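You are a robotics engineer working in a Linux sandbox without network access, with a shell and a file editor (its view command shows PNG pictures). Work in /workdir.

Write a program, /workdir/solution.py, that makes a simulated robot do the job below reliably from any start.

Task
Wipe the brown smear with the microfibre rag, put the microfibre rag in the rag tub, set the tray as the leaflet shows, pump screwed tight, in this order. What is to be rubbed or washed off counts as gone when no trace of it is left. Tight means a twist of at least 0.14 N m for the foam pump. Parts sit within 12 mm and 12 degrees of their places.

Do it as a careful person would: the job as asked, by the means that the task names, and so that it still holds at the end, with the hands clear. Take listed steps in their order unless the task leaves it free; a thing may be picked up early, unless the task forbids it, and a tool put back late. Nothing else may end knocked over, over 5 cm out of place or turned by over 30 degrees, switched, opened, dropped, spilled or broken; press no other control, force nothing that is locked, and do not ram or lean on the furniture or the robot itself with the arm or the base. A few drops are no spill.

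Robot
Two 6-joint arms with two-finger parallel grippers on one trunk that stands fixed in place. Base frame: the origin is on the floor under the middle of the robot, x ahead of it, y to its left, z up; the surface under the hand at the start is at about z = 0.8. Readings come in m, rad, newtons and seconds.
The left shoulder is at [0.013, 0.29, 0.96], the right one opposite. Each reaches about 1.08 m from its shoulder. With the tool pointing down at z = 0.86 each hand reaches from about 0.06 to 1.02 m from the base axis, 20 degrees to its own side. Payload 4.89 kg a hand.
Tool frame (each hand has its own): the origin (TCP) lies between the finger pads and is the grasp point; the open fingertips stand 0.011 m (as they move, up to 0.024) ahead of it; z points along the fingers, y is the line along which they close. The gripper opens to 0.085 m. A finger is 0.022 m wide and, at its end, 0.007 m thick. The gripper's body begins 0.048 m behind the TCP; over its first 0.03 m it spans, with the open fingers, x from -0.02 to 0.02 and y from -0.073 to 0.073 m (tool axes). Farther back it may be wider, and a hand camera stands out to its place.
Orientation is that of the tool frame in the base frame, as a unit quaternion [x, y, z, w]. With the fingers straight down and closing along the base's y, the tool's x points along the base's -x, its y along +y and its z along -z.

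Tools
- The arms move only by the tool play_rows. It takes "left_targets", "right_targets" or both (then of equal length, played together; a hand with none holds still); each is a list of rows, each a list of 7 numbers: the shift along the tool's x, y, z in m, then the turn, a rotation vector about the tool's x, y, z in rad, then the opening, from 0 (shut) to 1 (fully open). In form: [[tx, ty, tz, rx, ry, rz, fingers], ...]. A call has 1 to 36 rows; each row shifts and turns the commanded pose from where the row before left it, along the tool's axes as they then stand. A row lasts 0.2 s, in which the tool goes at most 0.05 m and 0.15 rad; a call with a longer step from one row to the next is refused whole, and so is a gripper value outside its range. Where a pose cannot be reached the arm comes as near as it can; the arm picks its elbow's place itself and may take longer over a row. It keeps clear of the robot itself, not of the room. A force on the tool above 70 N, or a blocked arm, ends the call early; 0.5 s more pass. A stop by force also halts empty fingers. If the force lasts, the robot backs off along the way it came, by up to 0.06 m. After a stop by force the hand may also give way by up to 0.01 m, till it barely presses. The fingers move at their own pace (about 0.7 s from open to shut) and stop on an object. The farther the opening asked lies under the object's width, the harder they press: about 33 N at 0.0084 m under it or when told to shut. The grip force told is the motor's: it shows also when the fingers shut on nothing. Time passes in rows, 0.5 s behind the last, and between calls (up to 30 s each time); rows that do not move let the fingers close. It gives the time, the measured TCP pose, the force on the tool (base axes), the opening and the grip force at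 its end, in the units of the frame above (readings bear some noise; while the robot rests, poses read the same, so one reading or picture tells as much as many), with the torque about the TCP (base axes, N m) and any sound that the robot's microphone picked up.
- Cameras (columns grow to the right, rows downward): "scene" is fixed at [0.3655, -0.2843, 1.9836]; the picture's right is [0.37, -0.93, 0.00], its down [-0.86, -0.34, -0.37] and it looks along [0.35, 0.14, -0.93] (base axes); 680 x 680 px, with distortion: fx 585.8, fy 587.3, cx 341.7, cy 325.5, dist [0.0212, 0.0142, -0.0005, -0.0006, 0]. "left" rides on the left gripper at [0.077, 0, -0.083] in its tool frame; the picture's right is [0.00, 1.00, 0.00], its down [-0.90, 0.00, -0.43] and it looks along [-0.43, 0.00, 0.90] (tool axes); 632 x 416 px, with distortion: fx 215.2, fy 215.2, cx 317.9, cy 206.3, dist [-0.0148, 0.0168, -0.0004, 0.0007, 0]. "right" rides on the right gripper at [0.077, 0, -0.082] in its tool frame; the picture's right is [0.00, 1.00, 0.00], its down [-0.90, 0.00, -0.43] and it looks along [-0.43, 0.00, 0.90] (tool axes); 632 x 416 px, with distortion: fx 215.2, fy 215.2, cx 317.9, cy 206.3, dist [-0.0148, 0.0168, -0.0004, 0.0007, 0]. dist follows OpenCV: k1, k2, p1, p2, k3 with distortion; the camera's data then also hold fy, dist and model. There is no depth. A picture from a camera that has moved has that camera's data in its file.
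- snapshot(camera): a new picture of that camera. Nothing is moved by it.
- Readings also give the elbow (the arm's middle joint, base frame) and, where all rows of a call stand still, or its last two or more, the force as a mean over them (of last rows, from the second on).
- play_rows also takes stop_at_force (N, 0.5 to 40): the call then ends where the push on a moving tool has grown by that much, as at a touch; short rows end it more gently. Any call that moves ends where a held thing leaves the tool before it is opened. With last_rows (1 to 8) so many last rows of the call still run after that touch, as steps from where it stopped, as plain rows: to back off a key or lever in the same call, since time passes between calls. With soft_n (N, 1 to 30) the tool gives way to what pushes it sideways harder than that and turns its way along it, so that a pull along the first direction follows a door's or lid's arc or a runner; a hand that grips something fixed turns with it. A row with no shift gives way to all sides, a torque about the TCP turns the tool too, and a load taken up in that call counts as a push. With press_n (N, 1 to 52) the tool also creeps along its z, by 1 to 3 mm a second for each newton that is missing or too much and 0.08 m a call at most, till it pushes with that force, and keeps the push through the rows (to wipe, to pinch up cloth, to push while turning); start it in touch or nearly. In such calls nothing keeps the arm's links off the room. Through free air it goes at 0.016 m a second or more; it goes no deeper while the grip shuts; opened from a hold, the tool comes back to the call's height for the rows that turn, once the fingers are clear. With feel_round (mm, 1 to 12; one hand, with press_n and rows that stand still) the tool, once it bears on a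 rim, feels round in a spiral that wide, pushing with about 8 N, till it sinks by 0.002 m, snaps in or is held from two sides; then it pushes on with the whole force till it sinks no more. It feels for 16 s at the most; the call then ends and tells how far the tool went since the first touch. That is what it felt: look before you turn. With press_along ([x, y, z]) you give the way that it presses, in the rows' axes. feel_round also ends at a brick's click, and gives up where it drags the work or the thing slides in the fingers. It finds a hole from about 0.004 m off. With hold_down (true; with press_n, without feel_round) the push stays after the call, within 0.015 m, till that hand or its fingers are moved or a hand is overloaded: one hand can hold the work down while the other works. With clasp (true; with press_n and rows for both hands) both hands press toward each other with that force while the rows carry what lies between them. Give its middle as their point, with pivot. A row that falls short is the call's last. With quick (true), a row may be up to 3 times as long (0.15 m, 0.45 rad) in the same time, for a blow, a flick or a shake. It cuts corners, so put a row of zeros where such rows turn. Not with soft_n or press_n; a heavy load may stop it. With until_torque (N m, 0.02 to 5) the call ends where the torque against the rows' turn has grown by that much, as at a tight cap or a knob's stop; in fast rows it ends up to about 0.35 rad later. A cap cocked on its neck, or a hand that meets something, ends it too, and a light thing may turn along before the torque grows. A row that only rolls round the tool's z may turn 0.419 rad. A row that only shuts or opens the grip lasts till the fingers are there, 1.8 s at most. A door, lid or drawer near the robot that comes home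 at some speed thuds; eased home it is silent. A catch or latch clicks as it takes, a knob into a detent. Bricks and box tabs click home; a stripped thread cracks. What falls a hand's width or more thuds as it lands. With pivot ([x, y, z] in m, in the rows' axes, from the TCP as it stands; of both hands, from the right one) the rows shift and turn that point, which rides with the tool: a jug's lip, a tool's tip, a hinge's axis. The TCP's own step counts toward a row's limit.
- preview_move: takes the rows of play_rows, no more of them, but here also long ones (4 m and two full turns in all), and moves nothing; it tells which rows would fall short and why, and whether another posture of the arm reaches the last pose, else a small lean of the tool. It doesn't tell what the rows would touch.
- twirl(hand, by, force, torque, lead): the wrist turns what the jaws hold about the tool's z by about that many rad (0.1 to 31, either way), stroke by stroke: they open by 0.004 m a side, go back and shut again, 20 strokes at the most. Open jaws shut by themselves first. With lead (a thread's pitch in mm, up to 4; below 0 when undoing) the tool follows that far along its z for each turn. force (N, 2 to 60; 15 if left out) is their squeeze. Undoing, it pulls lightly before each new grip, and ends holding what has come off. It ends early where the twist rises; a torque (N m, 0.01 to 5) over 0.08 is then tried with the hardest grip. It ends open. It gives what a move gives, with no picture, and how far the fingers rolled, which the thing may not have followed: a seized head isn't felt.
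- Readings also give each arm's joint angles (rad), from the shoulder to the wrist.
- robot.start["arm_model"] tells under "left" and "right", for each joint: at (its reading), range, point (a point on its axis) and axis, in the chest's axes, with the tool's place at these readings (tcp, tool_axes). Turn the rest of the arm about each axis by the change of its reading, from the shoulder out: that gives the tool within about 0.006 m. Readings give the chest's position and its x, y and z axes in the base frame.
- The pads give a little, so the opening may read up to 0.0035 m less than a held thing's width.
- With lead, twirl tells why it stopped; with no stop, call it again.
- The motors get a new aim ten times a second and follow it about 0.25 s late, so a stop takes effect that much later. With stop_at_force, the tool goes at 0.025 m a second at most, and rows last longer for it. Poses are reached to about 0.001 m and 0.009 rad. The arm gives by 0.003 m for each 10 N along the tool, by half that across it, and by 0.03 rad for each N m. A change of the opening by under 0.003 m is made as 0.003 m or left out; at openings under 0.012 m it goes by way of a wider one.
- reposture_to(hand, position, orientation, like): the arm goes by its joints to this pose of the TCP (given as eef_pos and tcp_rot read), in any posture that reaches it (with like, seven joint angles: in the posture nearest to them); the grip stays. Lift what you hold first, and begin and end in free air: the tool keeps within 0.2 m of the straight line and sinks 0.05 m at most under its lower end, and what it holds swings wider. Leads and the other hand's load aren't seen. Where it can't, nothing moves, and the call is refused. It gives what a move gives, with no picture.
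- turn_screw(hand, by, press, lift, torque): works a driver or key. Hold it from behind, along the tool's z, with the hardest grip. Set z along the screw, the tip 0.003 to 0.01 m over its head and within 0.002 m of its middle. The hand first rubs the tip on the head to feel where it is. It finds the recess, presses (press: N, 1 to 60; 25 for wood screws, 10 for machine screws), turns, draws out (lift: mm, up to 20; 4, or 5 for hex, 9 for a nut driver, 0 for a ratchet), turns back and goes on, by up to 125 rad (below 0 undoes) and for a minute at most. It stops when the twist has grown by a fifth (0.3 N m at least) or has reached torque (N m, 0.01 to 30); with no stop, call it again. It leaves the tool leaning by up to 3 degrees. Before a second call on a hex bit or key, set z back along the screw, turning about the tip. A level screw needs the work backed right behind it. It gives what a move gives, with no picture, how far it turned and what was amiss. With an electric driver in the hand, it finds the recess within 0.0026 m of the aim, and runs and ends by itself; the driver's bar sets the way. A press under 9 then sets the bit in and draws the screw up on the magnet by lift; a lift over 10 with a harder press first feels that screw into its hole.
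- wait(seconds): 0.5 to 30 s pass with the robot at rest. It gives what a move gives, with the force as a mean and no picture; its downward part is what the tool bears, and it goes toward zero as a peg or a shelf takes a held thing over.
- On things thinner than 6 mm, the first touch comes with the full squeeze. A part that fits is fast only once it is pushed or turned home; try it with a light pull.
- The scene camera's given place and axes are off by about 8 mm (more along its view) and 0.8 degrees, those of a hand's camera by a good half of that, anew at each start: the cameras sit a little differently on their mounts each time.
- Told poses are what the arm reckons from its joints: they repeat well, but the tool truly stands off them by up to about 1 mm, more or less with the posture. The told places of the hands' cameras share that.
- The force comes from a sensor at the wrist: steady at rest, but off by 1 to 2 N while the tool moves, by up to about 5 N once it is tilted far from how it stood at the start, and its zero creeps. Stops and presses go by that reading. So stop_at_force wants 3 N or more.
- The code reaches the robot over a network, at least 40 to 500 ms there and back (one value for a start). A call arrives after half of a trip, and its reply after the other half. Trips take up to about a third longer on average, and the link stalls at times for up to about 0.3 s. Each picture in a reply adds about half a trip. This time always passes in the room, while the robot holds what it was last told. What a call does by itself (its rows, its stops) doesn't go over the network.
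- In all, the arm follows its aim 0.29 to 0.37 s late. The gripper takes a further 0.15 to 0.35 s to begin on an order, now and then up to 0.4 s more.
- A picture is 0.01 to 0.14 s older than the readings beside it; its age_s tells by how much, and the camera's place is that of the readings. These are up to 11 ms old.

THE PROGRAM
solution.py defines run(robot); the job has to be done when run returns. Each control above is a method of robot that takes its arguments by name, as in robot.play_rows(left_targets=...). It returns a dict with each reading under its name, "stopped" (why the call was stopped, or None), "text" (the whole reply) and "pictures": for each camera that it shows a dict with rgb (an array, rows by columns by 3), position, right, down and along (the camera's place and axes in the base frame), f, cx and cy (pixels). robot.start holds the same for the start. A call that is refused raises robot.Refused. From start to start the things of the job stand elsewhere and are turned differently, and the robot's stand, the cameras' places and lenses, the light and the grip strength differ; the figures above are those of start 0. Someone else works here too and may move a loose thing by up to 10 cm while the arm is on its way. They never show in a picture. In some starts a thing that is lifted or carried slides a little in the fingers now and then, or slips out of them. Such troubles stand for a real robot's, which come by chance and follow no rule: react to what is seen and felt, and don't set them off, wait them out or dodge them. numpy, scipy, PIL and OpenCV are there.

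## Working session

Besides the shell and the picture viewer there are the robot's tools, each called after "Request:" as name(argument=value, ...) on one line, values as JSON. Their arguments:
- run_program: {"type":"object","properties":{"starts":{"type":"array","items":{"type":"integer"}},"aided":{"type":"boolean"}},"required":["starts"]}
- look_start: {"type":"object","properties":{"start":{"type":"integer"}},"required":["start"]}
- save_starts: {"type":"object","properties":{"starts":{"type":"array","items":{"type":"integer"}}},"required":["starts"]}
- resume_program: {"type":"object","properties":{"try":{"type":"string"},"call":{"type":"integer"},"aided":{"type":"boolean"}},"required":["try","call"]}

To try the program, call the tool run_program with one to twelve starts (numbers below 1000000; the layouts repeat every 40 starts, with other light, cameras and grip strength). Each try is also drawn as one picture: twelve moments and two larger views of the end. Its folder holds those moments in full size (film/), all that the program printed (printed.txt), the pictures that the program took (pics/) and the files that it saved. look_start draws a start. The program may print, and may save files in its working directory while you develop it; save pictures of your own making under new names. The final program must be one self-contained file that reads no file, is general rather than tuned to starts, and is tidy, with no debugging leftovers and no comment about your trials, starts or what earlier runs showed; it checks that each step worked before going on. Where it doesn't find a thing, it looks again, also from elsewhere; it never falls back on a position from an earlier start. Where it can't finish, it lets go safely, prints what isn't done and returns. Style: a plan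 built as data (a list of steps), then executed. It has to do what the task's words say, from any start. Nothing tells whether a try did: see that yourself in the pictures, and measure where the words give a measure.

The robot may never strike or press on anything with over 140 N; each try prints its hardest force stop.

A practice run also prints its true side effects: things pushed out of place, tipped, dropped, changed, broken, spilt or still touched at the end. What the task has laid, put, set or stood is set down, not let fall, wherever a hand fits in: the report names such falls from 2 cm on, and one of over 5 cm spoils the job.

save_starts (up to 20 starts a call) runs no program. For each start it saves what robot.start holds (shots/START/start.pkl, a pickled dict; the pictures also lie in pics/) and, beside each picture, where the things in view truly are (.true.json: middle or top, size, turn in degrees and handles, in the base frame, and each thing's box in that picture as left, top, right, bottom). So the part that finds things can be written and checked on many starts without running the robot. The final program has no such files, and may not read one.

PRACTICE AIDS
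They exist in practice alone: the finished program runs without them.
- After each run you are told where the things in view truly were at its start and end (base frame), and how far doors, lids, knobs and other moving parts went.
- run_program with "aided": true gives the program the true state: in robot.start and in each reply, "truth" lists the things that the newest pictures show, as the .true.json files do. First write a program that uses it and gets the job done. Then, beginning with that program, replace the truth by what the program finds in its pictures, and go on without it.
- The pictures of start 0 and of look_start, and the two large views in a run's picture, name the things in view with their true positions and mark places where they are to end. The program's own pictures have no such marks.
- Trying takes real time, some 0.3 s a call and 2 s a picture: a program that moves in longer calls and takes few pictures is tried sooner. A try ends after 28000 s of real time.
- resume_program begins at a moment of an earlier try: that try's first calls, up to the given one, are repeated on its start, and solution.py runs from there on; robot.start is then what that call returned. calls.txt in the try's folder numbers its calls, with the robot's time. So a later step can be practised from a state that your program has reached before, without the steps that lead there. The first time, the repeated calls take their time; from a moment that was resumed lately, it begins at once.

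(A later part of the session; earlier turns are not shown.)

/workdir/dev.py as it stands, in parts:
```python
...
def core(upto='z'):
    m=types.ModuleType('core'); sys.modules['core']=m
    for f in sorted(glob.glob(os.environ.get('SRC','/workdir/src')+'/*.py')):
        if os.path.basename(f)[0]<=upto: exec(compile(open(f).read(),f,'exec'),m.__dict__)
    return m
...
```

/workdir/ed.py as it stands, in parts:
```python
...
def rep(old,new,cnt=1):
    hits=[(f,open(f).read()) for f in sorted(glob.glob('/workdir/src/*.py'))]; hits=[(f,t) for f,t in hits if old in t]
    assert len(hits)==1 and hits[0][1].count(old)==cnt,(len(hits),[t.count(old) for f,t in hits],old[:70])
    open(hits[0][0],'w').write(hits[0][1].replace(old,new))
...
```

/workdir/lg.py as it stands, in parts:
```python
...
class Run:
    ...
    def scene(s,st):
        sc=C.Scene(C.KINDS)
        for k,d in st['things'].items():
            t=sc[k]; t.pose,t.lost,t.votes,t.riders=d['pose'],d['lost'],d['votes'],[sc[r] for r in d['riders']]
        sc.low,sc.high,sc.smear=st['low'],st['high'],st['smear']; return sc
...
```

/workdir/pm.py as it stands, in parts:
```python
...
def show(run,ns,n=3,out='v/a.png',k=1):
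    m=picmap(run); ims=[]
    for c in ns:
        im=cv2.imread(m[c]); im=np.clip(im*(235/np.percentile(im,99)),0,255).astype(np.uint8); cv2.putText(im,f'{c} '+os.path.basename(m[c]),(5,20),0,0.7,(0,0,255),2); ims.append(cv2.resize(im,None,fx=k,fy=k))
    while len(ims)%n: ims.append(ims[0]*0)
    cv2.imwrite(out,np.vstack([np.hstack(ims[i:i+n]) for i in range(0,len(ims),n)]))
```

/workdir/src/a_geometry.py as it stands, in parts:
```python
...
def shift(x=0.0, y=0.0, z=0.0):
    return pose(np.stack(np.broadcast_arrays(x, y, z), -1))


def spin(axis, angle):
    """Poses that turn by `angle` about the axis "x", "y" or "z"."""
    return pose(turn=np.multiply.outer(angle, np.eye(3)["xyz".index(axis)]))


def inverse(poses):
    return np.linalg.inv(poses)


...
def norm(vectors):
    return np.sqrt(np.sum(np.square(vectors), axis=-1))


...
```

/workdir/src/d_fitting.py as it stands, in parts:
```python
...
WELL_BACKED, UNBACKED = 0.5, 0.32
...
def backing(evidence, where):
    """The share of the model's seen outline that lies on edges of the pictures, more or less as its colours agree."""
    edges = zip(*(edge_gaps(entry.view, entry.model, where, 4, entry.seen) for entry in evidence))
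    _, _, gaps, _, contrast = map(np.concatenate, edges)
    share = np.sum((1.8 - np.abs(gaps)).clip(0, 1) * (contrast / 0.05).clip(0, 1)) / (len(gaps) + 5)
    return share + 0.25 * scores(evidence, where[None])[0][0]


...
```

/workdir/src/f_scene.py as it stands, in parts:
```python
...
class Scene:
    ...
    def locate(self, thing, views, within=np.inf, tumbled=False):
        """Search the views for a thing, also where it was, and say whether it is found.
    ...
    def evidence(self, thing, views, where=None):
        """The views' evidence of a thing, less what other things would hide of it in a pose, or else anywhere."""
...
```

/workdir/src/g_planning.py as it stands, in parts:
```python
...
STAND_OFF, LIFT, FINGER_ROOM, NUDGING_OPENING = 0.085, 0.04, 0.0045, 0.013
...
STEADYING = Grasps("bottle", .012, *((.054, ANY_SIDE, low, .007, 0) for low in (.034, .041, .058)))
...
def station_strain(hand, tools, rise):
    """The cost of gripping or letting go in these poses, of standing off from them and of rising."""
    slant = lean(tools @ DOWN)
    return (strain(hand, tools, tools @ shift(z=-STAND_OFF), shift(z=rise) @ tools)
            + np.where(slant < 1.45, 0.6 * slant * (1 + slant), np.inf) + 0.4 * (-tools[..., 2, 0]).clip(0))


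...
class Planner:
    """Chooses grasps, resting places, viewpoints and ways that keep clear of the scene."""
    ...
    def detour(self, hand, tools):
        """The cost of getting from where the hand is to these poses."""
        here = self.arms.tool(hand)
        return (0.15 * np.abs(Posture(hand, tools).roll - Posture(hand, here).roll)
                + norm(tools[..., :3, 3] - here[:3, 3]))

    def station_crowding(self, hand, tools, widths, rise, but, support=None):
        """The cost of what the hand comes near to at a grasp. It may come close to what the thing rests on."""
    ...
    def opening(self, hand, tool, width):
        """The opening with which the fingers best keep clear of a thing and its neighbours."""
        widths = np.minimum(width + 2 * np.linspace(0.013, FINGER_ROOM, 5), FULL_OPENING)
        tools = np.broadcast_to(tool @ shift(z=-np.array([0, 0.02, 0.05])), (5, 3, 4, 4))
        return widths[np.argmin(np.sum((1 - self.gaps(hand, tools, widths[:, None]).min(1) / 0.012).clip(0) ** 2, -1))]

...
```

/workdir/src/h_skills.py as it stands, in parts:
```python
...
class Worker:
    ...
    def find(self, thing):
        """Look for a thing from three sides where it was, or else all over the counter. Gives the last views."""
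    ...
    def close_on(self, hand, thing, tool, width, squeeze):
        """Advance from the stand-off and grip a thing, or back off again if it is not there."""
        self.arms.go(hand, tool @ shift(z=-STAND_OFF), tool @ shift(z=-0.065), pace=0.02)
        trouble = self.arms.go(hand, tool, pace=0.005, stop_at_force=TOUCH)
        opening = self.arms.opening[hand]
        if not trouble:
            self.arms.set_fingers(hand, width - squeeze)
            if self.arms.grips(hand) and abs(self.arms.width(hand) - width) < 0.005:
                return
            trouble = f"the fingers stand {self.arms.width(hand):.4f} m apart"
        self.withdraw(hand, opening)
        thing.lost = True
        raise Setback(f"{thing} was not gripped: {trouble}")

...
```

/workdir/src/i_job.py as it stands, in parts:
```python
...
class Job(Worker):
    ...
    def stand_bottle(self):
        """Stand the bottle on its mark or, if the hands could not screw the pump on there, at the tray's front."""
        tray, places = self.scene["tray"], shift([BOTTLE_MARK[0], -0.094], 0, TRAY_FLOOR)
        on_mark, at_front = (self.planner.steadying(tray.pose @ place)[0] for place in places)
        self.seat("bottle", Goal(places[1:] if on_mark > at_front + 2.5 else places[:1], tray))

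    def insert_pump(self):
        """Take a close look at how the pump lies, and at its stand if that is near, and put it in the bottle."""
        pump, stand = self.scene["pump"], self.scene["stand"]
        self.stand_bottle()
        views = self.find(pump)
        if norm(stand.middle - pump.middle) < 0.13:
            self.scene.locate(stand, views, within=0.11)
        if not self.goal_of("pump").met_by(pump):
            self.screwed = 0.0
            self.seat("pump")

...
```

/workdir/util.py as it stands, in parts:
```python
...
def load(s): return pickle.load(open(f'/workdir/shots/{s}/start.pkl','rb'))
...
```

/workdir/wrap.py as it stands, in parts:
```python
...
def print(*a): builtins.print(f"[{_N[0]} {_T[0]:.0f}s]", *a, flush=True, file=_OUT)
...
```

View /workdir/v/a.png

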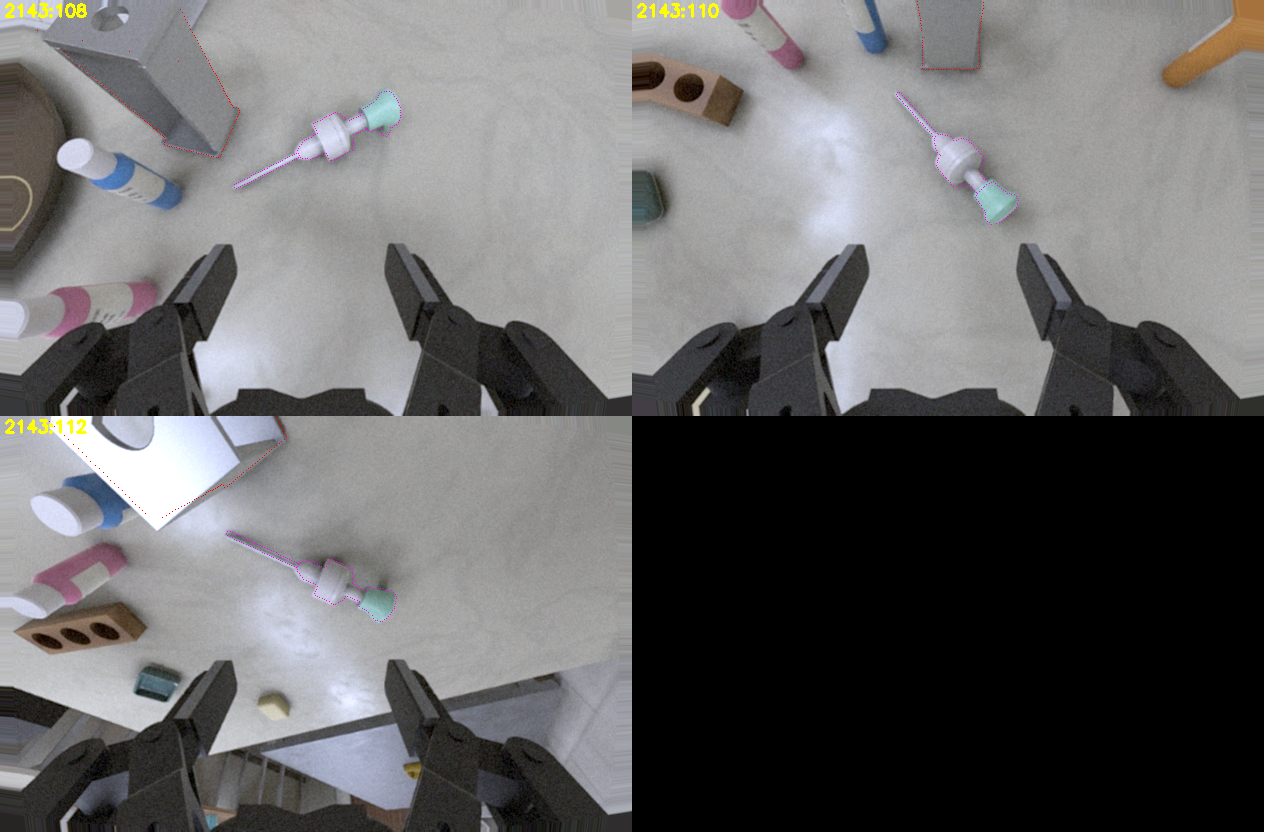

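```bash
cd /workdir && cat src/g_planning.py
```

```text
# ------------------------------------------------------------------ planning

STAND_OFF, LIFT, FINGER_ROOM, NUDGING_OPENING = 0.085, 0.04, 0.0045, 0.013
ANY_SIDE = np.radians(np.arange(0, 360, 15))
ENDS, SIDES = np.radians([0, 180]), np.radians([90, 270])
NO_LOAD = np.zeros((0, 4))
PARKED = {"left": shift(0.33, 0.25, 1.12) @ DOWN, "right": shift(0.36, -0.42, 1.12) @ DOWN}
PARKED_BALLS = {hand: Posture(hand, tool).balls(FULL_OPENING) for hand, tool in PARKED.items()}
# A cover is hooked over one side of the rim at a slant, drawn against it and levelled: its poses over its seat.
HOOKING = np.array([shift(0.027 + aside, 0, height) @ spin("y", slant) @ shift(-0.027) for aside, height, slant in (
    (.007, .021, .26), (.007, .01, .26), (-.002, .007, .26), (-.002, .0045, .26), (-.001, .0045, 0))])
COLLAR_GRIP, COLLAR_WIDTH, COLLAR_OPENING = shift(z=0.124) @ DOWN, 0.0366, 0.052


class Setback(Exception):
    """Something went wrong that another try may mend."""


class NoWay(Setback):
    """A hand has no free way to where it should go, and has not moved."""


class Grasps:
    """The ways to grip a kind of thing, as tool poses in its frame.

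    Each grip gives its width, the turns about z that it allows, the height of the fingers'
    lowest corner, how far they reach past the thing's axis, and a cost. It may add the pose
    in which the thing is taken to lie for these figures, if that is not upright.
    """

    def __init__(self, kind, squeeze, *grips):
        self.squeeze, found = squeeze, []
        for width, turns, low, bite, cost, *lying in grips:
            turn, tilt = (a.ravel() for a in np.meshgrid(turns, np.radians(np.arange(-110, 111, 10))))
            height = low + bite * np.abs(np.cos(tilt)) + 0.011 * np.abs(np.sin(tilt))
            poses = shift(z=height) @ spin("z", turn) @ spin("y", tilt) @ DOWN @ shift(z=bite - fingertip(width))
            poses = inverse(lying[0]) @ poses if lying else poses
            balls = apply(poses[:, None] @ shift(z=-np.linspace(0, 0.06, 7)), hand_balls(width + 2 * FINGER_ROOM))
            gaps = np.min([part.distance(balls.reshape(-1, 3)) for part in MODELS[kind].solids], axis=0)
            poses = poses[(gaps.reshape(balls.shape[:-1]) - BALL_RADII[:balls.shape[2]]).min((1, 2)) > 0.002]
            found.append((poses, np.full(len(poses), width), np.full(len(poses), cost)))
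        self.poses, self.widths, self.costs = (np.concatenate(column) for column in zip(*found))


GRASPS = {
    "bottle": Grasps("bottle", .012, (.054, ANY_SIDE, .064, .01, 0), (.054, ANY_SIDE, .04, .012, .1)),
    "pump": Grasps("pump", .012, (COLLAR_WIDTH, ANY_SIDE, .09, .009, 0), (COLLAR_WIDTH, ANY_SIDE, .093, .005, .8),
                   (.025, ANY_SIDE, .127, .006, 2.5), (.0314, ANY_SIDE, .143, .006, 3),
                   (.0044, ANY_SIDE, .042, .004, 4)),
    "dish": Grasps("dish", .007, (.055, SIDES, .0035, .004, 0), (.078, ENDS, .0035, .004, .2)),
    "soap": Grasps("soap", .007, (.0376, SIDES, .0135, .003, 0), (.0596, ENDS, .0135, .003, .1)),
    "glass": Grasps("glass", .005, (.05, ANY_SIDE, .05, .012, 0)),
    "cover": Grasps("cover", .004, (.058, ANY_SIDE, .0035, .004, 0)),
    "block": Grasps("block", .009, (.042, SIDES, .005, .006, 0), (.042, SIDES, .014, .004, 2),
                    (.024, SIDES, .019, .006, 2, shift(-.012, 0, .021) @ LYING)),
    **dict.fromkeys(("orange", "blue", "pink"), Grasps(
        "pink", .009, (.027, ANY_SIDE, .042, .012, 0), (.027, ANY_SIDE, .04, .005, .3)))}
STEADYING = Grasps("bottle", .012, *((.054, ANY_SIDE, low, .007, 0) for low in (.034, .041, .058)))

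Transfer = namedtuple("Transfer", "cost hand grasp width goal")
NO_TRANSFER = Transfer(np.inf, None, None, None, None)


class Goal:
    """Where a thing is to go: any of some poses on a support or on the counter, `sink` deep within it."""

    def __init__(self, places, support=None, sink=0.0):
        self.places, self.support, self.sink, self.rise = places, support, sink, sink + 0.025

    @property
    def poses(self):
        return self.places if self.support is None else self.support.pose @ self.places

    def met_by(self, thing):
        misses = np.array([thing.model.error(thing.pose, where) for where in self.poses])
        angle = {"pump": 0.22, "bottle": 0.09}.get(thing.kind, 0.135)
        return not thing.lost and (misses < [0.007, angle]).all(1).any()


def gazing(target, yaw, pitch, distance):
    """Tool poses whose camera sees a point, clear of the fingers, along `yaw` and `pitch` from straight down."""
    eyes = pose(target) @ spin("z", yaw) @ spin("y", -pitch) @ shift(z=distance) @ DOWN
    return eyes @ spin("y", 0.22) @ shift(-0.077, 0, 0.083)


def strain(hand, *tools):
    """The cost of how near to its limits the arm comes in the given batches of poses."""
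    ease = np.min([Posture(hand, batch).ease for batch in np.broadcast_arrays(*tools)], axis=0)
    return np.where(ease > 0, 1.5 * (1 - ease) ** 2, np.inf)


def station_strain(hand, tools, rise):
    """The cost of gripping or letting go in these poses, of standing off from them and of rising."""
    slant = lean(tools @ DOWN)
    return (strain(hand, tools, tools @ shift(z=-STAND_OFF), shift(z=rise) @ tools)
            + np.where(slant < 1.45, 0.6 * slant * (1 + slant), np.inf) + 0.4 * (-tools[..., 2, 0]).clip(0))


def crowding(gaps, room=0.015):
    """The cost of gaps to obstacles (the last axis) that are less than `room`."""
    return np.where(gaps.min(-1) > 0.001, np.sum((1 - gaps / room).clip(0) ** 2, -1), np.inf)


def apart(balls, others):
    """How far each set of one arm's balls stays from all the given sets of the other's."""
    big = BALL_RADII > 0.02
    gaps = cdist(balls[..., big, :].reshape(-1, 3), others[..., big, :].reshape(-1, 3))
    gaps = (gaps - np.resize(BALL_RADII[big], gaps.shape[1])).min(1)
    return (gaps.reshape(balls[..., big, 0].shape) - BALL_RADII[big]).min(-1)


class Planner:
    """Chooses grasps, resting places, viewpoints and ways that keep clear of the scene."""

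    def __init__(self, scene, arms):
        self.scene, self.arms = scene, arms

    def gaps(self, hand, tools, width, but=()):
        """How far the arm would stay from the counter, the walls, each thing and, last, the other arm when parked."""
        balls = Posture(hand, tools).balls(width)
        return np.concatenate([self.scene.gaps(balls, 1.1 * BALL_RADII - 0.0007, but),
                               (apart(balls, PARKED_BALLS[other(hand)])[..., None] / 3 - 0.008).clip(max=FAR)], -1)

    def detour(self, hand, tools):
        """The cost of getting from where the hand is to these poses."""
        here = self.arms.tool(hand)
        return (0.15 * np.abs(Posture(hand, tools).roll - Posture(hand, here).roll)
                + norm(tools[..., :3, 3] - here[:3, 3]))

    def station_crowding(self, hand, tools, widths, rise, but, support=None):
        """The cost of what the hand comes near to at a grasp. It may come close to what the thing rests on."""
        rooms = [0.004, 0.015, 0.015, *(0.004 if thing in (support, self.scene["tray"]) else 0.015
                                        for thing in self.scene.known(but)), 0.015]
        opened = tools[:, None] @ shift(z=-np.array([0, 0.02, 0.05, STAND_OFF]))
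        shut = shift(z=[0, rise / 2, rise]) @ tools[:, None]
        widths = np.minimum(widths[:, None] + np.repeat([2 * FINGER_ROOM, 0], [4, 3]), FULL_OPENING)
        return 2 * crowding(self.gaps(hand, np.concatenate([opened, shut], 1), widths, but).min(1), np.array(rooms))

    def transfer(self, thing, start, goal):
        """The cheapest way to take a thing from a pose to a goal in a single grasp."""
        grasps, goals, best = GRASPS[thing.kind], goal.poses, NO_TRANSFER
        for hand in HANDS:
            picks = start @ grasps.poses
            first = grasps.costs + station_strain(hand, picks, LIFT) + 0.3 * self.detour(hand, picks)
            usable = np.flatnonzero(first < best.cost)
            places = goals[:, None] @ grasps.poses[usable]
            costs = first[usable] + station_strain(hand, places, goal.rise)
            costs += 0.05 * np.abs(Posture(hand, places).roll - Posture(hand, picks[usable]).roll)
            live = costs.min(0) < best.cost
            if not live.any():
                continue
            tried = usable[live]
            costs[:, live] += self.station_crowding(hand, picks[tried], grasps.widths[tried], LIFT, [thing])
            order = np.argsort(costs.ravel())
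            for chunk in np.split(order, range(150, 1501, 150))[:-1]:
                place, k = np.unravel_index(chunk[costs.ravel()[chunk] < best.cost], costs.shape)
                if len(k):
                    widths = grasps.widths[usable[k]]
                    totals = costs[place, k] + self.station_crowding(
                        hand, places[place, k], widths, goal.rise, [thing, *thing.riders], goal.support)
                    n = totals.argmin()
                    if totals[n] < best.cost:
                        best = Transfer(totals[n], hand, grasps.poses[usable[k[n]]], widths[n], goal)
        return best

    def placement(self, hand, thing, goal):
        """Which of a goal's poses the held thing is best brought to. The pump is held out to the other hand."""
        tools = shift(z=0.003) @ goal.poses @ inverse(thing.pose) @ self.arms.tool(hand)
        widths = np.full(len(tools), self.arms.width(hand))
        costs = (station_strain(hand, tools, goal.rise) + self.detour(hand, tools)
                 + self.station_crowding(hand, tools, widths, goal.rise, [thing, *thing.riders], goal.support))
        if thing.kind == "pump" and goal.support:
            costs += 2 * (0.3 + SIDE[hand] * tools[:, 1, 2]).clip(0)
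        if np.isinf(costs.min()) and (goal.support or len(costs) > 1):
            raise Setback(f"{thing} cannot be set down there as it is held")
        return costs.argmin()

    def way_out(self, hand, thing):
        """The shift that draws a lifted thing out from under what overhangs it. Mostly none is needed."""
        shares = np.linspace(0, 1, 13)[:, None]
        if self.scene.gaps(apply(pose(0.06 * shares * UP) @ thing.pose, thing.model.shell), 0.0, [thing]).min() > 0.002:
            return np.eye(4)
        draws = np.multiply.outer([0, 0.06, 0.09, 0.12], SPOKES[::2]).reshape(-1, 1, 3)
        moves = pose(np.concatenate([draws * shares, draws + 0.06 * shares * UP], 1))
        tools = moves @ self.arms.tool(hand)
        gaps = np.concatenate([self.scene.gaps(apply(moves @ thing.pose, thing.model.shell), 0.0, [thing]),
                               self.gaps(hand, tools, self.arms.width(hand), [thing])], -1)
        costs = np.sum((1 - gaps / 0.012).clip(0) ** 4, (1, 2)) + strain(hand, tools).max(1) + norm(draws[:, 0])
        return pose(draws[costs.argmin(), 0])

    def hooking(self, hand, cover, glass, seat):
        """The tool's poses for hooking the held cover over a glass, best on the side away from the camera."""
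        sides = spin("z", ANY_SIDE[::2])[:, None]
        tools = seat @ sides @ HOOKING @ inverse(sides) @ inverse(cover.pose) @ self.arms.tool(hand)
        costs = (strain(hand, tools).max(1) + np.sum((seat @ sides)[:, 0, :3, 0] * tools[:, -1, :3, 0], -1)
                 + crowding(self.gaps(hand, tools, self.arms.width(hand), [cover, glass]).min(1)))
        return tools[costs.argmin()]

    def free_spots(self, thing, towards, count):
        """Roomy points of the counter near a given one, well away from the smear and from each other."""
        spots = GRID[::8, ::8].reshape(-1, 2)
        spots = spots[self.scene.on_counter(spots, thing.model.reach + 0.03) & (spots[:, 0] > 0.4)]
        size = thing.model.reach if thing.kind in ("pump", "block") or not thing.upright else 0.03
        room = self.scene.gaps(np.c_[spots, np.full(len(spots), COUNTER + 0.02)][:, None], size + 0.04, [thing])
        costs = norm(spots - towards[:2]) + 0.5 * crowding(room[:, 1:] + 0.025, 0.06).clip(max=20)
        costs += 9.0 * (cdist(spots, self.scene.smear[::10]) < RAG_SWEEP + size + 0.01).any(1)
        for _ in range(count):
            spot = spots[costs.argmin()]
            costs += norm(spots - spot) < 0.12
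            yield spot

    def resting_poses(self, model, rests, spot, turns):
        """Poses of a thing on a spot of the counter, in each of some ways to rest, turned all round."""
        poses = (spin("z", np.linspace(0, 2 * np.pi, turns, endpoint=False))[:, None] @ rests).reshape(-1, 4, 4)
        return model.grounded(pose(np.r_[spot, 0] - model.middle(poses)) @ poses, COUNTER)

    def relay(self, thing, goal):
        """The cheapest transfer to a resting place from which the goal can be reached, costed with that."""
        best = NO_TRANSFER
        for spot in self.free_spots(thing, (thing.middle + 2 * goal.poses[0, :3, 3]) / 3 * [0.7, 1, 1], 2):
            for rest in self.resting_poses(thing.model, thing.rests, spot, 8 if thing.model.symmetry else 1):
                first = self.transfer(thing, thing.pose, Goal(rest[None]))
                if first.cost < best.cost:
                    cost = first.cost + self.transfer(thing, rest, goal).cost
                    best = first._replace(cost=cost) if cost < best.cost else best
        return best

    def opening(self, hand, tool, width):
        """The opening with which the fingers best keep clear of a thing and its neighbours."""
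        widths = np.minimum(width + 2 * np.linspace(0.013, FINGER_ROOM, 5), FULL_OPENING)
        tools = np.broadcast_to(tool @ shift(z=-np.array([0, 0.02, 0.05])), (5, 3, 4, 4))
        return widths[np.argmin(np.sum((1 - self.gaps(hand, tools, widths[:, None]).min(1) / 0.012).clip(0) ** 2, -1))]

    def stance(self, hand, points, width, yaws=ANY_SIDE, but=()):
        """The cost and the orientation, leaning as little as may be, that best bring the tool to all the points."""
        yaw, tilt, side = (a.ravel() for a in np.meshgrid(yaws, np.radians([0, 8, 16, 24, 32]), ANY_SIDE[::3]))
        turns = pose(turn=tilt[:, None] * SPOKES[(side / ROUND[1]).round().astype(int)]) @ spin("z", yaw) @ DOWN
        tools = pose(points) @ turns[:, None]
        costs = (strain(hand, tools, shift(z=0.16) @ tools).max(1) + 4 * tilt ** 2 + 12 * turns[:, 2, 1] ** 2
                 + crowding(self.gaps(hand, tools, width, but)[..., 1:].min(1), 0.03) + self.detour(hand, tools[:, 0]))
        return costs.min(), turns[costs.argmin()]

    def nudging(self, thing):
        """The hand, and the tool's first and last pose, for pushing a thing to where it can be gripped."""
        model, options = thing.model, [(np.inf, None, None)]
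        clear = Goal(self.resting_poses(model, thing.rests, next(self.free_spots(thing, thing.middle, 1)), 8))
        behind = np.arange(0.12, 0, -0.001)[:, None]
        for yaw in heading(thing.pose[:3, 0 if thing.upright else 1]) + ANY_SIDE[::2]:
            ahead = spin("z", yaw)[:3, 0]
            points = np.r_[thing.middle[:2], model.lowest(thing.pose) + 0.008] - behind * ahead
            gaps = np.min([part.distance(apply(inverse(thing.pose), points)) for part in model.solids], axis=0)
            first = points[np.argmax(gaps < 0.025)] + (fingertip(NUDGING_OPENING) - 0.003) * UP
            for length in (0.03, 0.06, 0.09):
                moved = pose(np.linspace(0, length, 10)[:, None] * ahead) @ thing.pose
                room = self.scene.gaps(apply(moved, model.shell), 0.0, [thing])
                if np.any(room < room[0].clip(max=0) - 0.003):
                    break
                onward = self.transfer(thing, moved[-1], clear).cost + 20 * length
                for hand, aside in product(HANDS, (-0.009, 0, 0.009)) if np.isfinite(onward) else ():
                    way = first + aside * np.cross(UP, ahead) + np.linspace(0, length + 0.013, 6)[:, None] * ahead
                    cost, turn = self.stance(hand, way, NUDGING_OPENING, yaw + ANY_SIDE[::6], [thing])
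                    cost += crowding(self.gaps(hand, pose(way[0]) @ turn, NUDGING_OPENING)[1:]) + 10 * abs(aside)
                    options.append((cost + onward, hand, pose(way[[0, -1]]) @ turn))
        cost, hand, tools = min(options, key=lambda option: option[0])
        if np.isinf(cost):
            raise Setback(f"there is no way to grip {thing}")
        return hand, tools

    def steadying(self, bottle):
        """The cost, the hand and the tool pose that best steady a bottle while the other hand screws the pump on."""
        def profile(balls):
            return np.stack([norm(balls[..., :2] - bottle[:2, 3]), balls[..., 2]], -1).reshape(-1, 2)

        but, options = [self.scene["bottle"], self.scene["pump"]], []
        above = bottle @ shift(z=0.017) @ spin("z", ANY_SIDE[::2]) @ COLLAR_GRIP
        swept = apply(shift(z=[0, 0.015, 0.03, 0.05]) @ above[0], hand_balls(COLLAR_OPENING))
        radii = BALL_RADII[:swept.shape[1]]
        for hand in HANDS:
            driver, tools = other(hand), bottle @ STEADYING.poses
            costs = (station_strain(hand, tools, 0.0) + strain(driver, above, shift(z=STAND_OFF - 0.01) @ above).min()
                     + crowding(self.gaps(driver, above, COLLAR_OPENING, but).min(0))
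                     + self.station_crowding(hand, tools, STEADYING.widths, 0.0, but))
            balls = Posture(hand, tools).balls(0.054)
            between_arms = apart(balls, Posture(driver, above).balls(COLLAR_OPENING))
            between_hands = (cdist(profile(balls), profile(swept)) - np.tile(radii, len(swept))).min(1)
            between_hands = (between_hands.reshape(len(tools), -1) - BALL_RADII).min(1)
            costs += 3 * crowding(np.c_[between_arms - 0.02, 3 * between_hands + 0.012], 0.05)
            options.append((costs.min(), hand, tools[costs.argmin()]))
        return min(options, key=lambda option: option[0])

    def viewpoint(self, hands, target, sides, pitch, distance, but=()):
        """A hand and a tool pose whose camera sees a point from about one of the given sides and this pitch."""
        side, slope, far, flip = (a.ravel() for a in np.meshgrid(
            ANY_SIDE, pitch + np.array([-0.17, 0, 0.17]), distance + np.array([0, 0.06, 0.12]), ENDS))
        tools = gazing(target, side + np.pi - flip, slope * np.cos(flip), far)
        eyes = apply(tools, np.array([[0.077, 0, -0.083]]))
        sight = target + (eyes - target) * np.linspace(0.05, 0.6, 12)[:, None]
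        costs = (np.abs(wrap(side[:, None] - sides)).min(1) ** 2 + 4 * (slope - pitch) ** 2 + 4 * (far - distance)
                 + 2.0 * (self.scene.gaps(sight, 0.004, but)[:, 3:].min(-1) < 0))
        options = []
        for hand in hands:
            totals = (costs + strain(hand, tools) + self.detour(hand, tools)
                      + crowding(self.gaps(hand, tools, FULL_OPENING) - 0.012, 0.025))
            if len(hands) == 1:
                between_arms = apart(Posture(hand, tools).balls(FULL_OPENING), self.arms.balls(other(hand)))
                totals += crowding(between_arms[:, None] - 0.05, 0.05)
            options.append((totals.min(), hand, tools[totals.argmin()]))
        cost, hand, tool = min(options, key=lambda option: option[0])
        if np.isinf(cost):
            raise NoWay("no camera can be brought there")
        return hand, tool

    def ways(self, hand, start, end, count):
        """Random ways that rise, cross in a bow (some drawn in toward the robot) while the tool turns, and sink."""
        low = min(start[2, 3], end[2, 3])
        height = low + np.where(np.arange(count) < 16, 0.02 * np.arange(count), RANDOM.uniform(0, 0.3, count))
        wild = np.arange(count)[:, None] >= 16
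        share = np.linspace(0, 1, 25)
        places = start[:3, 3] + share[:, None] * (end - start)[:3, 3] + np.zeros((count, 1, 3))
        bows = wild * (RANDOM.normal(size=(count, 2)) * 0.09 - RANDOM.random((count, 1)) ** 3 * [0.25, 0])
        places[..., :2] += (4 * share * (1 - share))[:, None] * bows[:, None]
        places[..., 2] = height[:, None].clip(start[2, 3]) * (1 - share) + height[:, None].clip(end[2, 3]) * share
        *_, z, w = Rotation.from_matrix((end @ inverse(start))[:3, :3]).as_quat()
        unrolled = Posture(hand, start).roll - Posture(hand, end).roll
        yaw = unrolled + wrap(2 * np.arctan2(z, w) - unrolled)
        tilt = turn_of(inverse(start) @ spin("z", -yaw) @ end)
        pauses = wild * RANDOM.random((2, count, 1)) * np.array([0.4, 0.75])[:, None, None]
        yawed, tilted = ((share - pauses * RANDOM.random(pauses.shape)) / (1 - pauses)).clip(0, 1)
        crossing = spin("z", yawed * yaw) @ start @ pose(turn=tilted[..., None] * tilt)
        crossing[..., :3, 3] = places
        legs = np.linspace(0, 1, 4, endpoint=False)[:, None, None]
        return np.concatenate([start + legs * (crossing[:, :1] - start), crossing,
                               end + legs[::-1] * (crossing[:, -1:] - end)], 1)

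    def route(self, hand, end, load=NO_LOAD, but=()):
        """Poses, one row apart, that take the tool and its load (balls in its frame) clear of all to a pose."""
        start, width = self.arms.tool(hand), max(self.arms.opening[hand], min(self.arms.width(hand), FULL_OPENING))
        radii = np.r_[BALL_RADII, load[:, 3]]
        for count in (50, 200, 200, 200):
            ways = self.ways(hand, start, end, count)
            posture = Posture(hand, ways)
            balls = posture.balls(width)
            gaps = np.concatenate([self.scene.gaps(np.concatenate([balls, apply(ways, load[:, :3])], -2), radii, but),
                                   apart(balls, self.arms.balls(other(hand)))[..., None] / 2 - 0.012], -1)
            least = np.minimum(gaps[:, :1], gaps[:, -1:]).clip(max=0.012) - 0.003
            free = ((gaps > least).all((1, 2)) & (posture.ease > posture.ease[0, 0].clip(max=0) - 0.1).all(1)
                    & (np.abs(np.diff(posture.roll)) < 1.5).all(1))
            lengths = norm(np.diff(ways[..., :3, 3], axis=1)) + 0.1 * np.abs(np.diff(posture.roll))
            heights = ways[:, 1:, 2, 3] - COUNTER
            burden = (1 + 60 * np.sum((1 - gaps[:, 1:] / 0.033).clip(0) ** 2, -1) + (1 - posture.ease[:, 1:]) ** 2
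                      + (20 * (heights - heights.min()) if len(load) else 40 * (0.14 - heights).clip(0)))
            costs = np.where(free, np.sum(lengths * burden, 1), np.inf)
            if free.any():
                way = ways[costs.argmin()]
                legs = (way[:5], 0.022), (way[4:-4], ROW_SHIFT), (way[-5:], 0.022)
                return np.concatenate([way[:1], *(paced(leg, pace)[1:] for leg, pace in legs
                                                  if not np.allclose(leg[0], leg[-1], atol=1e-4))])
        raise NoWay(f"no free way for the {hand} hand")
```

```bash
cd /workdir && cp -r src src_bak58 && cat mk.py && cat wrap.py && cat ed.py && cat runs/058_start2143/printed.txt | head -40
```

```text
"""python mk.py final | python mk.py dev [LAST=n] [RESUME=('014_start0',3)] [STOP_ON_FAIL=0] [EXTRA=@file]"""
import sys,dev
src=dev.source()
if sys.argv[1]=='dev':
    o=dict(LAST='None',RESUME='None',STOP_ON_FAIL='1',EXTRA='None'); o.update(a.split('=',1) for a in sys.argv[2:])
    if o['EXTRA'].startswith('@'): o['EXTRA']=repr(open(o['EXTRA'][1:]).read())
    src+='\n'+''.join(f'{k} = {v}\n' for k,v in o.items())+open('/workdir/wrap.py').read()
open('/workdir/solution.py','w').write(src); compile(src,'solution.py','exec'); print(len(src.splitlines()),'lines')


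# ================================================================== DEV WRAPPER
import copy, builtins, pickle, time, traceback
_LOG, _EV, _N, _T = [], [], [0], [0.0]
_OUT = open('out.txt', 'w')
def print(*a): builtins.print(f"[{_N[0]} {_T[0]:.0f}s]", *a, flush=True, file=_OUT)
class _Spy:
    def __init__(s, robot): s._r = robot; s.start = robot.start; s.Refused = robot.Refused
    def __getattr__(s, name):
        f = getattr(s._r, name)
        def g(**kw):
            if _N[0] > 620: raise RuntimeError('too many calls')
            o = f(**kw); _N[0] += 1; _T[0] = o.get('time', _T[0])
            _LOG.append(dict(n=_N[0], name=name, kw=kw, reply={k: v for k, v in o.items() if k != 'pictures'},
                             cam={h: {k: v for k, v in c.items() if k != 'rgb'} for h, c in (o.get('pictures') or {}).items()}))
            if o.get('stopped') and not ({'stop_at_force', 'until_torque'} & set(kw)): print('STOPPED', o['stopped'])
            return o
        return g
def _state(job):
    sc = job.scene
    return dict(n=_N[0], things={k: dict(pose=t.pose, lost=t.lost, riders=[r.name for r in t.riders], votes=t.votes) for k, t in sc.things.items()},
                low=sc.low.copy(), high=sc.high.copy(), smear=sc.smear, opening=dict(job.arms.opening),
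                cams={h: dict(mount=c.mount, told_mount=c.told_mount, counter_colour=c.counter_colour) for h, c in job.arms.cameras.items()},
                job={k: (v.name if isinstance(v, Thing) else copy.deepcopy(v)) for k, v in vars(job).items() if k not in ('arms', 'scene', 'planner')})
def _restore(job, st):
    sc = job.scene
    for k, d in st['things'].items():
        t = sc[k]; t.pose, t.lost, t.votes, t.riders = d['pose'], d['lost'], d['votes'], [sc[r] for r in d['riders']]
    sc.low, sc.high, sc.smear = st['low'], st['high'], st['smear']; job.arms.opening = dict(st['opening'])
    for k, v in st['job'].items(): setattr(job, k, sc[v] if k == 'held' and v else v)
def _spy_method(cls, name):
    f = getattr(cls, name)
    def g(self, thing, *a, **k):
        before = _state(_JOB[0]); out = f(self, thing, *a, **k)
        _EV.append(dict(what=name, n=_N[0], thing=thing.name, state=before, after=thing.pose, out=out, votes=thing.votes)); return out
    setattr(cls, name, g)
_JOB = []
for _m in ('track', 'track_in_hand', 'locate'): _spy_method(Scene, _m)
_view = Arms.view
def _view2(self, hand):
    v = _view(self, hand); _EV.append(dict(what='view', n=_N[0], hand=hand, state=_state(_JOB[0]))); return v
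Arms.view = _view2
_take = Worker.take
def _take2(self, thing, tr):
    t = thing.pose @ tr.grasp
    print(f"take {thing.name} {tr.hand} cost {tr.cost:.2f} w {tr.width} tilt {np.degrees(lean(t @ DOWN)):.0f} roll {Posture(tr.hand, t).roll:.1f} to {tr.goal.support}"); return _take(self, thing, tr)
Worker.take = _take2
def run(robot):
    spy = _Spy(robot)
    if RESUME:
        old = pickle.load(open(f'/workdir/runs/{RESUME[0]}/log.pkl', 'rb')); spy.start = {}
        for l in old['log']:
            if l['n'] <= dict(old['steps'])[RESUME[1]]['n']: spy.start.update(l['reply'])
    else: _LOG.append(dict(n=0, name='start', kw={}, reply={k: v for k, v in robot.start.items() if k != 'pictures'}, cam={}))
    job = Job(spy); _JOB.append(job); steps = []; first = 0; t0 = time.time(); c0 = time.process_time()
    if RESUME:
        old = pickle.load(open(f'/workdir/runs/{RESUME[0]}/log.pkl', 'rb')); first = RESUME[1]; st = dict(old['steps'])[first]
        _restore(job, st); _N[0] = st['n']
        for h in HANDS:
            l = [l for l in old['log'] if h in l['cam']][0]; r = [k for k in old['log'] if k['n'] == l['n'] - 1][0]['reply']
            c = job.arms.cameras[h] = Camera(dict(l['cam'][h], rgb=np.zeros((416, 632, 3))), pose(r[h + '_eef_pos'], Rotation.from_quat(r[h + '_tcp_rot']).as_rotvec()))
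            vars(c).update(st['cams'][h])
        _LOG.extend(l for l in old['log'] if l['n'] <= st['n']); steps = [s for s in old['steps'] if s[0] < first]
    def dump(): pickle.dump(dict(log=_LOG, ev=_EV, steps=steps, end=_state(job), resume=RESUME), open('log.pkl', 'wb'))
    try:
        bad = []
        for k, step in list(enumerate(PLAN))[first:LAST]:
            steps.append((k, _state(job)))
            if not carry_out(job, step):
                bad.append(step.purpose)
                if STOP_ON_FAIL or k == 0: break
            dump()
        steps.append((k + 1, _state(job)))
        if EXTRA: exec(EXTRA, globals(), dict(job=job, robot=spy))
        print('NOT DONE', bad, 'real', round(time.time() - t0), 'cpu', round(time.process_time() - c0))
    except Exception:
        print(traceback.format_exc()); builtins.print('CRASH', traceback.format_exc().splitlines()[-1])
    try: dump()
    except Exception as e: builtins.print('dump failed', e)
import glob
def rep(old,new,cnt=1):
    hits=[(f,open(f).read()) for f in sorted(glob.glob('/workdir/src/*.py'))]; hits=[(f,t) for f,t in hits if old in t]
    assert len(hits)==1 and hits[0][1].count(old)==cnt,(len(hits),[t.count(old) for f,t in hits],old[:70])
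    open(hits[0][0],'w').write(hits[0][1].replace(old,new))
def fn(name,new,cls=True):
    """replace the whole def (method if cls) by new text"""
    import re
    ind='    ' if cls else ''
    hits=[(f,open(f).read()) for f in sorted(glob.glob('/workdir/src/*.py'))]; hits=[(f,t) for f,t in hits if f'\n{ind}def {name}(' in t]
    assert len(hits)==1 and hits[0][1].count(f'\n{ind}def {name}(')==1,(name,len(hits)); f,t=hits[0]
    a=t.index(f'\n{ind}def {name}(')+1; m=re.search(r'\n+(?= {0,%d}\S)'%len(ind),t[a:]); b=a+m.start() if m else len(t.rstrip('\n'))
    open(f,'w').write(t[:a]+new.strip('\n')+t[b:] if new.strip() else t[:a].rstrip('\n')+t[b:])
```

```bash
cd /workdir && cat > e2.py <<'E'
from ed import *
rep('''    """Chooses grasps, resting places, viewpoints and ways that keep clear of the scene."""

    def __init__(self, scene, arms):
        self.scene, self.arms = scene, arms
''','''    """Chooses grasps, resting places, viewpoints and ways that keep clear of the scene.

    `blocked` holds the grasps on whose way the hand has met something that the scene does not show.
    """

    def __init__(self, scene, arms):
        self.scene, self.arms, self.blocked = scene, arms, []

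    def rebuffs(self, tools):
        """The cost of being much like grasps that were blocked."""
        steps = inverse(np.reshape(self.blocked, (-1, 1, 4, 4))) @ tools
        alike = np.abs(steps[..., 1, 1]) * steps[..., 2, 2].clip(0)
        return np.sum(2 * alike ** 6 * (norm(steps[..., :3, 3]) < 0.025), 0)
''')
rep('''            first = grasps.costs + station_strain(hand, picks, LIFT) + 0.3 * self.detour(hand, picks)
''','''            first = (grasps.costs + station_strain(hand, picks, LIFT) + 0.3 * self.detour(hand, picks)
                     + self.rebuffs(picks))
''')
rep('''        opening = self.arms.opening[hand]
        if not trouble:
            self.arms.set_fingers''','''        opening = self.arms.opening[hand]
        if trouble:
            self.planner.blocked.append(tool)
        else:
            self.arms.set_fingers''')
rep('''                     + self.station_crowding(hand, tools, STEADYING.widths, 0.0, but))''',
'''                     + self.station_crowding(hand, tools, STEADYING.widths, 0.0, but) + self.rebuffs(tools))''')
rep('''        """Take a close look at how the pump lies, and at its stand if that is near, and put it in the bottle."""
        pump, stand = self.scene["pump"], self.scene["stand"]
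        self.stand_bottle()
        views = self.find(pump)
        if norm(stand.middle - pump.middle) < 0.13:
            self.scene.locate(stand, views, within=0.11)
''','''        """Take a close look at how the pump lies, and at its stand if that is near, and put it in the bottle."""
        pump, stand = self.scene["pump"], self.scene["stand"]
        self.stand_bottle()
        views = self.find(pump)
        if (norm(stand.middle - pump.middle) < 0.1
                and backing(self.scene.evidence(stand, views, stand.pose), stand.pose) < UNBACKED):
            self.scene.locate(stand, views, within=0.11)
''')
E
python e2.py && sed -n 1,60p src/a_geometry.py && cat runs/058_start2143/out.txt | sed -n 1,70p; python - <<'E'
import pickle
d=pickle.load(open('/workdir/runs/058_start2143/log.pkl','rb'))
print([(k,s['n']) for k,s in d['steps']])
E
```

```text
"""Wipe the smear, put the rag in its tub and set the guest tray as the leaflet shows.

Every thing is known by a model made of convex parts. The hand cameras find the models by
colour and fix them by their outlines; grasps and paths are sampled and checked against the
same models. Poses are 4x4 matrices in the base frame, often in batches.
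"""
from collections import namedtuple
from contextlib import suppress
from itertools import product

import cv2
import numpy as np
from scipy.spatial import ConvexHull
from scipy.spatial.distance import cdist
from scipy.spatial.transform import Rotation

HANDS = ("left", "right")
COUNTER = 0.8
UP = np.array([0.0, 0.0, 1.0])
RANDOM = np.random.default_rng(1)


# ------------------------------------------------------------------ geometry

def pose(at=(0.0, 0.0, 0.0), turn=(0.0, 0.0, 0.0)):
    """Poses from positions and rotation vectors."""
    at, turn = np.broadcast_arrays(np.asarray(at, float), np.asarray(turn, float))
    out = np.zeros(at.shape[:-1] + (4, 4))
    matrices = Rotation.from_rotvec(turn.reshape(-1, 3).copy()).as_matrix()
    out[..., :3, :3] = matrices.reshape(at.shape + (3,))
    out[..., :3, 3] = at
    out[..., 3, 3] = 1.0
    return out


def shift(x=0.0, y=0.0, z=0.0):
    return pose(np.stack(np.broadcast_arrays(x, y, z), -1))


def spin(axis, angle):
    """Poses that turn by `angle` about the axis "x", "y" or "z"."""
    return pose(turn=np.multiply.outer(angle, np.eye(3)["xyz".index(axis)]))


def inverse(poses):
    return np.linalg.inv(poses)


def apply(poses, points):
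    return points @ np.swapaxes(poses[..., :3, :3], -1, -2) + poses[..., None, :3, 3]


def norm(vectors):
    return np.sqrt(np.sum(np.square(vectors), axis=-1))


def turn_of(poses):
    return Rotation.from_matrix(poses[..., :3, :3]).as_rotvec()


[30 98s] done: find the things
[32 105s] take left cover right cost 0.23 w 0.058 tilt 0 roll -2.4 to None
[49 137s] take right cover left cost 0.26 w 0.058 tilt 0 roll -0.2 to None
[63 160s] done: clear the smear
[81 232s] done: wipe the smear
[89 252s] done: put the rag in the tub
[89 252s] done: leave the tub in its place
[89 252s] done: leave the tray in its place
[94 265s] take bottle right cost 0.52 w 0.054 tilt 10 roll 0.1 to the tray
[106 289s] done: stand the bottle on the tray
[114 319s] take pump right cost 2.03 w 0.0366 tilt 22 roll -2.8 to the bottle
[129 360s] done: put the pump in the bottle
[176 486s] the pump is tight after 9.5 rad, under a twist of 0.38 N m
[179 494s] done: screw the pump tight
[179 494s] done: put the bottle in its place
[181 498s] take dish right cost 1.23 w 0.078 tilt 20 roll 0.7 to the tray
[193 521s] done: put the dish in its place
[195 526s] take soap right cost 1.39 w 0.0596 tilt 20 roll -0.5 to the dish
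[207 550s] done: put the soap in its place
[209 555s] take right glass right cost 0.73 w 0.05 tilt 20 roll 2.1 to the tray
[221 578s] done: put the right glass in its place
[224 588s] take left glass left cost 0.57 w 0.05 tilt 10 roll 2.6 to the tray
[236 608s] done: put the left glass in its place
[239 614s] take right cover left cost 1.22 w 0.058 tilt 30 roll 2.6 to the right glass
[253 641s] done: put the right cover in its place
[256 653s] take left cover right cost 0.40 w 0.058 tilt 0 roll -0.5 to the left glass
[270 681s] done: put the left cover in its place
[273 687s] take block right cost 0.22 w 0.042 tilt 0 roll 0.0 to the tray
[285 711s] done: put the block in its place
[289 729s] take orange miniature right cost 2.42 w 0.027 tilt 50 roll 2.8 to None
[303 757s] take orange miniature right cost 0.10 w 0.027 tilt 0 roll 1.9 to the block
[315 781s] done: put the orange miniature in its place
[319 789s] take blue miniature right cost 0.09 w 0.027 tilt 0 roll 1.4 to the block
[323 798s] setback (put the blue miniature in its place): the blue miniature was not gripped: stopped in row 13 (right hand): the force on the tool changed by as much as was asked; the commanded pose now lies on the row's line, as far along as the tool got
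[333 815s] take blue miniature right cost 0.09 w 0.027 tilt 0 roll 1.4 to the block
[337 823s] setback (put the blue miniature in its place): the blue miniature was not gripped: stopped in row 13 (right hand): the force on the tool changed by as much as was asked; the commanded pose now lies on the row's line, as far along as the tool got
[347 841s] take blue miniature right cost 0.10 w 0.027 tilt 0 roll 1.4 to the block
[351 850s] setback (put the blue miniature in its place): the blue miniature was not gripped: stopped in row 12 (right hand): the force on the tool changed by as much as was asked; the commanded pose now lies on the row's line, as far along as the tool got
[361 867s] take blue miniature right cost 0.09 w 0.027 tilt 0 roll 1.4 to the block
[365 875s] setback (put the blue miniature in its place): the blue miniature was not gripped: stopped in row 13 (right hand): the force on the tool changed by as much as was asked; the commanded pose now lies on the row's line, as far along as the tool got
[375 893s] take blue miniature right cost 0.09 w 0.027 tilt 0 roll 1.4 to the block
[379 902s] setback (put the blue miniature in its place): the blue miniature was not gripped: stopped in row 13 (right hand): the force on the tool changed by as much as was asked; the commanded pose now lies on the row's line, as far along as the tool got
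[389 919s] take blue miniature right cost 0.09 w 0.027 tilt 0 roll 1.4 to the block
[393 928s] setback (put the blue miniature in its place): the blue miniature was not gripped: stopped in row 13 (right hand): the force on the tool changed by as much as was asked; the commanded pose now lies on the row's line, as far along as the tool got
[397 933s] take pink miniature right cost 0.11 w 0.027 tilt 0 roll 0.6 to the block
[409 956s] done: put the pink miniature in its place
[415 968s] take blue miniature right cost 0.13 w 0.027 tilt 0 roll 1.4 to the block
[419 976s] setback (check the tray): the blue miniature was not gripped: stopped in row 13 (right hand): the force on the tool changed by as much as was asked; the commanded pose now lies on the row's line, as far along as the tool got
[425 987s] take blue miniature right cost 0.13 w 0.027 tilt 0 roll 1.4 to the block
[429 996s] setback (check the tray): the blue miniature was not gripped: stopped in row 14 (right hand): the force on the tool changed by as much as was asked; the commanded pose now lies on the row's line, as far along as the tool got
[435 1007s] take blue miniature right cost 0.13 w 0.027 tilt 0 roll 1.4 to the block
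[439 1016s] setback (check the tray): the blue miniature was not gripped: stopped in row 14 (right hand): the force on the tool changed by as much as was asked; the commanded pose now lies on the row's line, as far along as the tool got
[445 1026s] take blue miniature right cost 0.13 w 0.027 tilt 0 roll 1.4 to the block
[449 1035s] setback (check the tray): the blue miniature was not gripped: stopped in row 13 (right hand): the force on the tool changed by as much as was asked; the commanded pose now lies on the row's line, as far along as the tool got
[455 1046s] take blue miniature right cost 0.13 w 0.027 tilt 0 roll 1.4 to the block
[459 1054s] setback (check the tray): the blue miniature was not gripped: stopped in row 14 (right hand): the force on the tool changed by as much as was asked; the commanded pose now lies on the row's line, as far along as the tool got
[465 1066s] take blue miniature right cost 0.13 w 0.027 tilt 0 roll 1.4 to the block
[469 1074s] setback (check the tray): the blue miniature was not gripped: stopped in row 14 (right hand): the force on the tool changed by as much as was asked; the commanded pose now lies on the row's line, as far along as the tool got
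[470 1077s] done: clear the hands
[470 1077s] NOT DONE ['put the blue miniature in its place', 'check the tray'] real 1606 cpu 143
[(0, 0), (1, 30), (2, 63), (3, 81), (4, 89), (5, 89), (6, 89), (7, 106), (8, 129), (9, 179), (10, 179), (11, 193), (12, 207), (13, 221), (14, 236), (15, 253), (16, 270), (17, 285), (18, 315), (19, 393), (20, 409), (21, 469), (22, 470)]
```

```bash
cd /workdir && python mk.py dev STOP_ON_FAIL=0 LAST=19 "RESUME=('058_start2143',18)" && python - <<'E'
import dev,numpy as np
C=dev.core()
p=C.Planner(None,None); t=C.shift(.5,0,.9)@C.spin('z',np.radians([0,15,30,45,90,180]))@C.DOWN
print(p.rebuffs(t)); p.blocked.append(t[0]); print(p.rebuffs(t).round(2)); p.blocked.append(t[2]); print(p.rebuffs(t).round(2))
E
```

```text
2427 lines
[0. 0. 0. 0. 0. 0.]
[2.   1.62 0.84 0.25 0.   2.  ]
[2.84 3.25 2.84 1.87 0.03 2.84]
```

Request:
resume_program(try="058_start2143", call=315, aided=true)

```text
start 2143: the program ran to its end; ended at 840 s after 30 calls; force stops 0; side effects: none; picture: runs/059_start2143/film.png
truly, at the start (base frame, m): microfibre rag middle [0.734, -0.148, 0.807], its own corners [[0.633, -0.098, 0.805], [0.629, -0.109, 0.808], [0.827, -0.1, 0.807], [0.832, -0.099, 0.805]], 52% lying open; brown smear middle [0.678, 0.135, 0.8], turned -90.0 degrees; tub top [0.711, 0.354, 0.804], turned -105.0 degrees; guest tray middle [0.738, -0.148, 0.812], turned -97.0 degrees; foam wash bottle middle [0.945, -0.476, 0.862], turned -3.0 degrees; miniature block middle [0.595, -0.435, 0.812], turned -18.0 degrees; body lotion miniature middle [1.101, -0.425, 0.841], turned 141.0 degrees; mouth rinse miniature middle [0.795, -0.384, 0.841], turned -73.0 degrees; face gel miniature middle [0.708, -0.4, 0.841],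 turned -27.0 degrees; tooth glass middle [0.847, 0.07, 0.843], turned -101.0 degrees; glass cover middle [0.726, 0.14, 0.808], turned -122.0 degrees; tooth glass middle [0.921, 0.157, 0.843], turned -99.0 degrees; glass cover middle [0.828, 0.187, 0.808], turned -127.0 degrees; china dish middle [0.55, -0.556, 0.808], turned 23.0 degrees; guest soap middle [0.67, -0.704, 0.811], turned 80.0 degrees; foam pump middle [0.869, -0.505, 0.811], turned 39.0 degrees
truly, at the end (base frame, m): microfibre rag middle [0.713, 0.355, 0.818], its own corners [[0.725, 0.307, 0.806], [0.744, 0.315, 0.805], [0.633, 0.34, 0.814], [0.659, 0.337, 0.809]], 31% lying open; brown smear middle [0.678, 0.135, 0.8], turned -90.0 degrees; tub top [0.711, 0.354, 0.804], turned -105.0 degrees; guest tray middle [0.738, -0.148, 0.812], turned -97.0 degrees; foam wash bottle middle [0.821, -0.158, 0.866], turned -98.0 degrees; miniature block middle [0.661, -0.139, 0.816], turned 84.0 degrees; body lotion miniature middle [0.666, -0.099, 0.85], turned -93.0 degrees; mouth rinse miniature middle [0.662, -0.139, 0.85], turned -96.0 degrees; face gel miniature middle [0.708, -0.4, 0.841], turned -27.0 degrees; tooth glass middle [0.745, -0.239, 0.847], turned -124.0 degrees; glass cover middle [0.764, -0.063, 0.884], turned -145.0 degrees; tooth glass middle [0.765, -0.062, 0.847], turned -111.0 degrees; glass cover middle [0.746, -0.238, 0.884], turned -152.0 degrees; china dish middle [0.739, -0.148, 0.812], turned 83.0 degrees; guest soap middle [0.739, -0.149, 0.819], turned 82.0 degrees; foam pump middle [0.813, -0.156, 0.904], turned -99.0 degrees
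```

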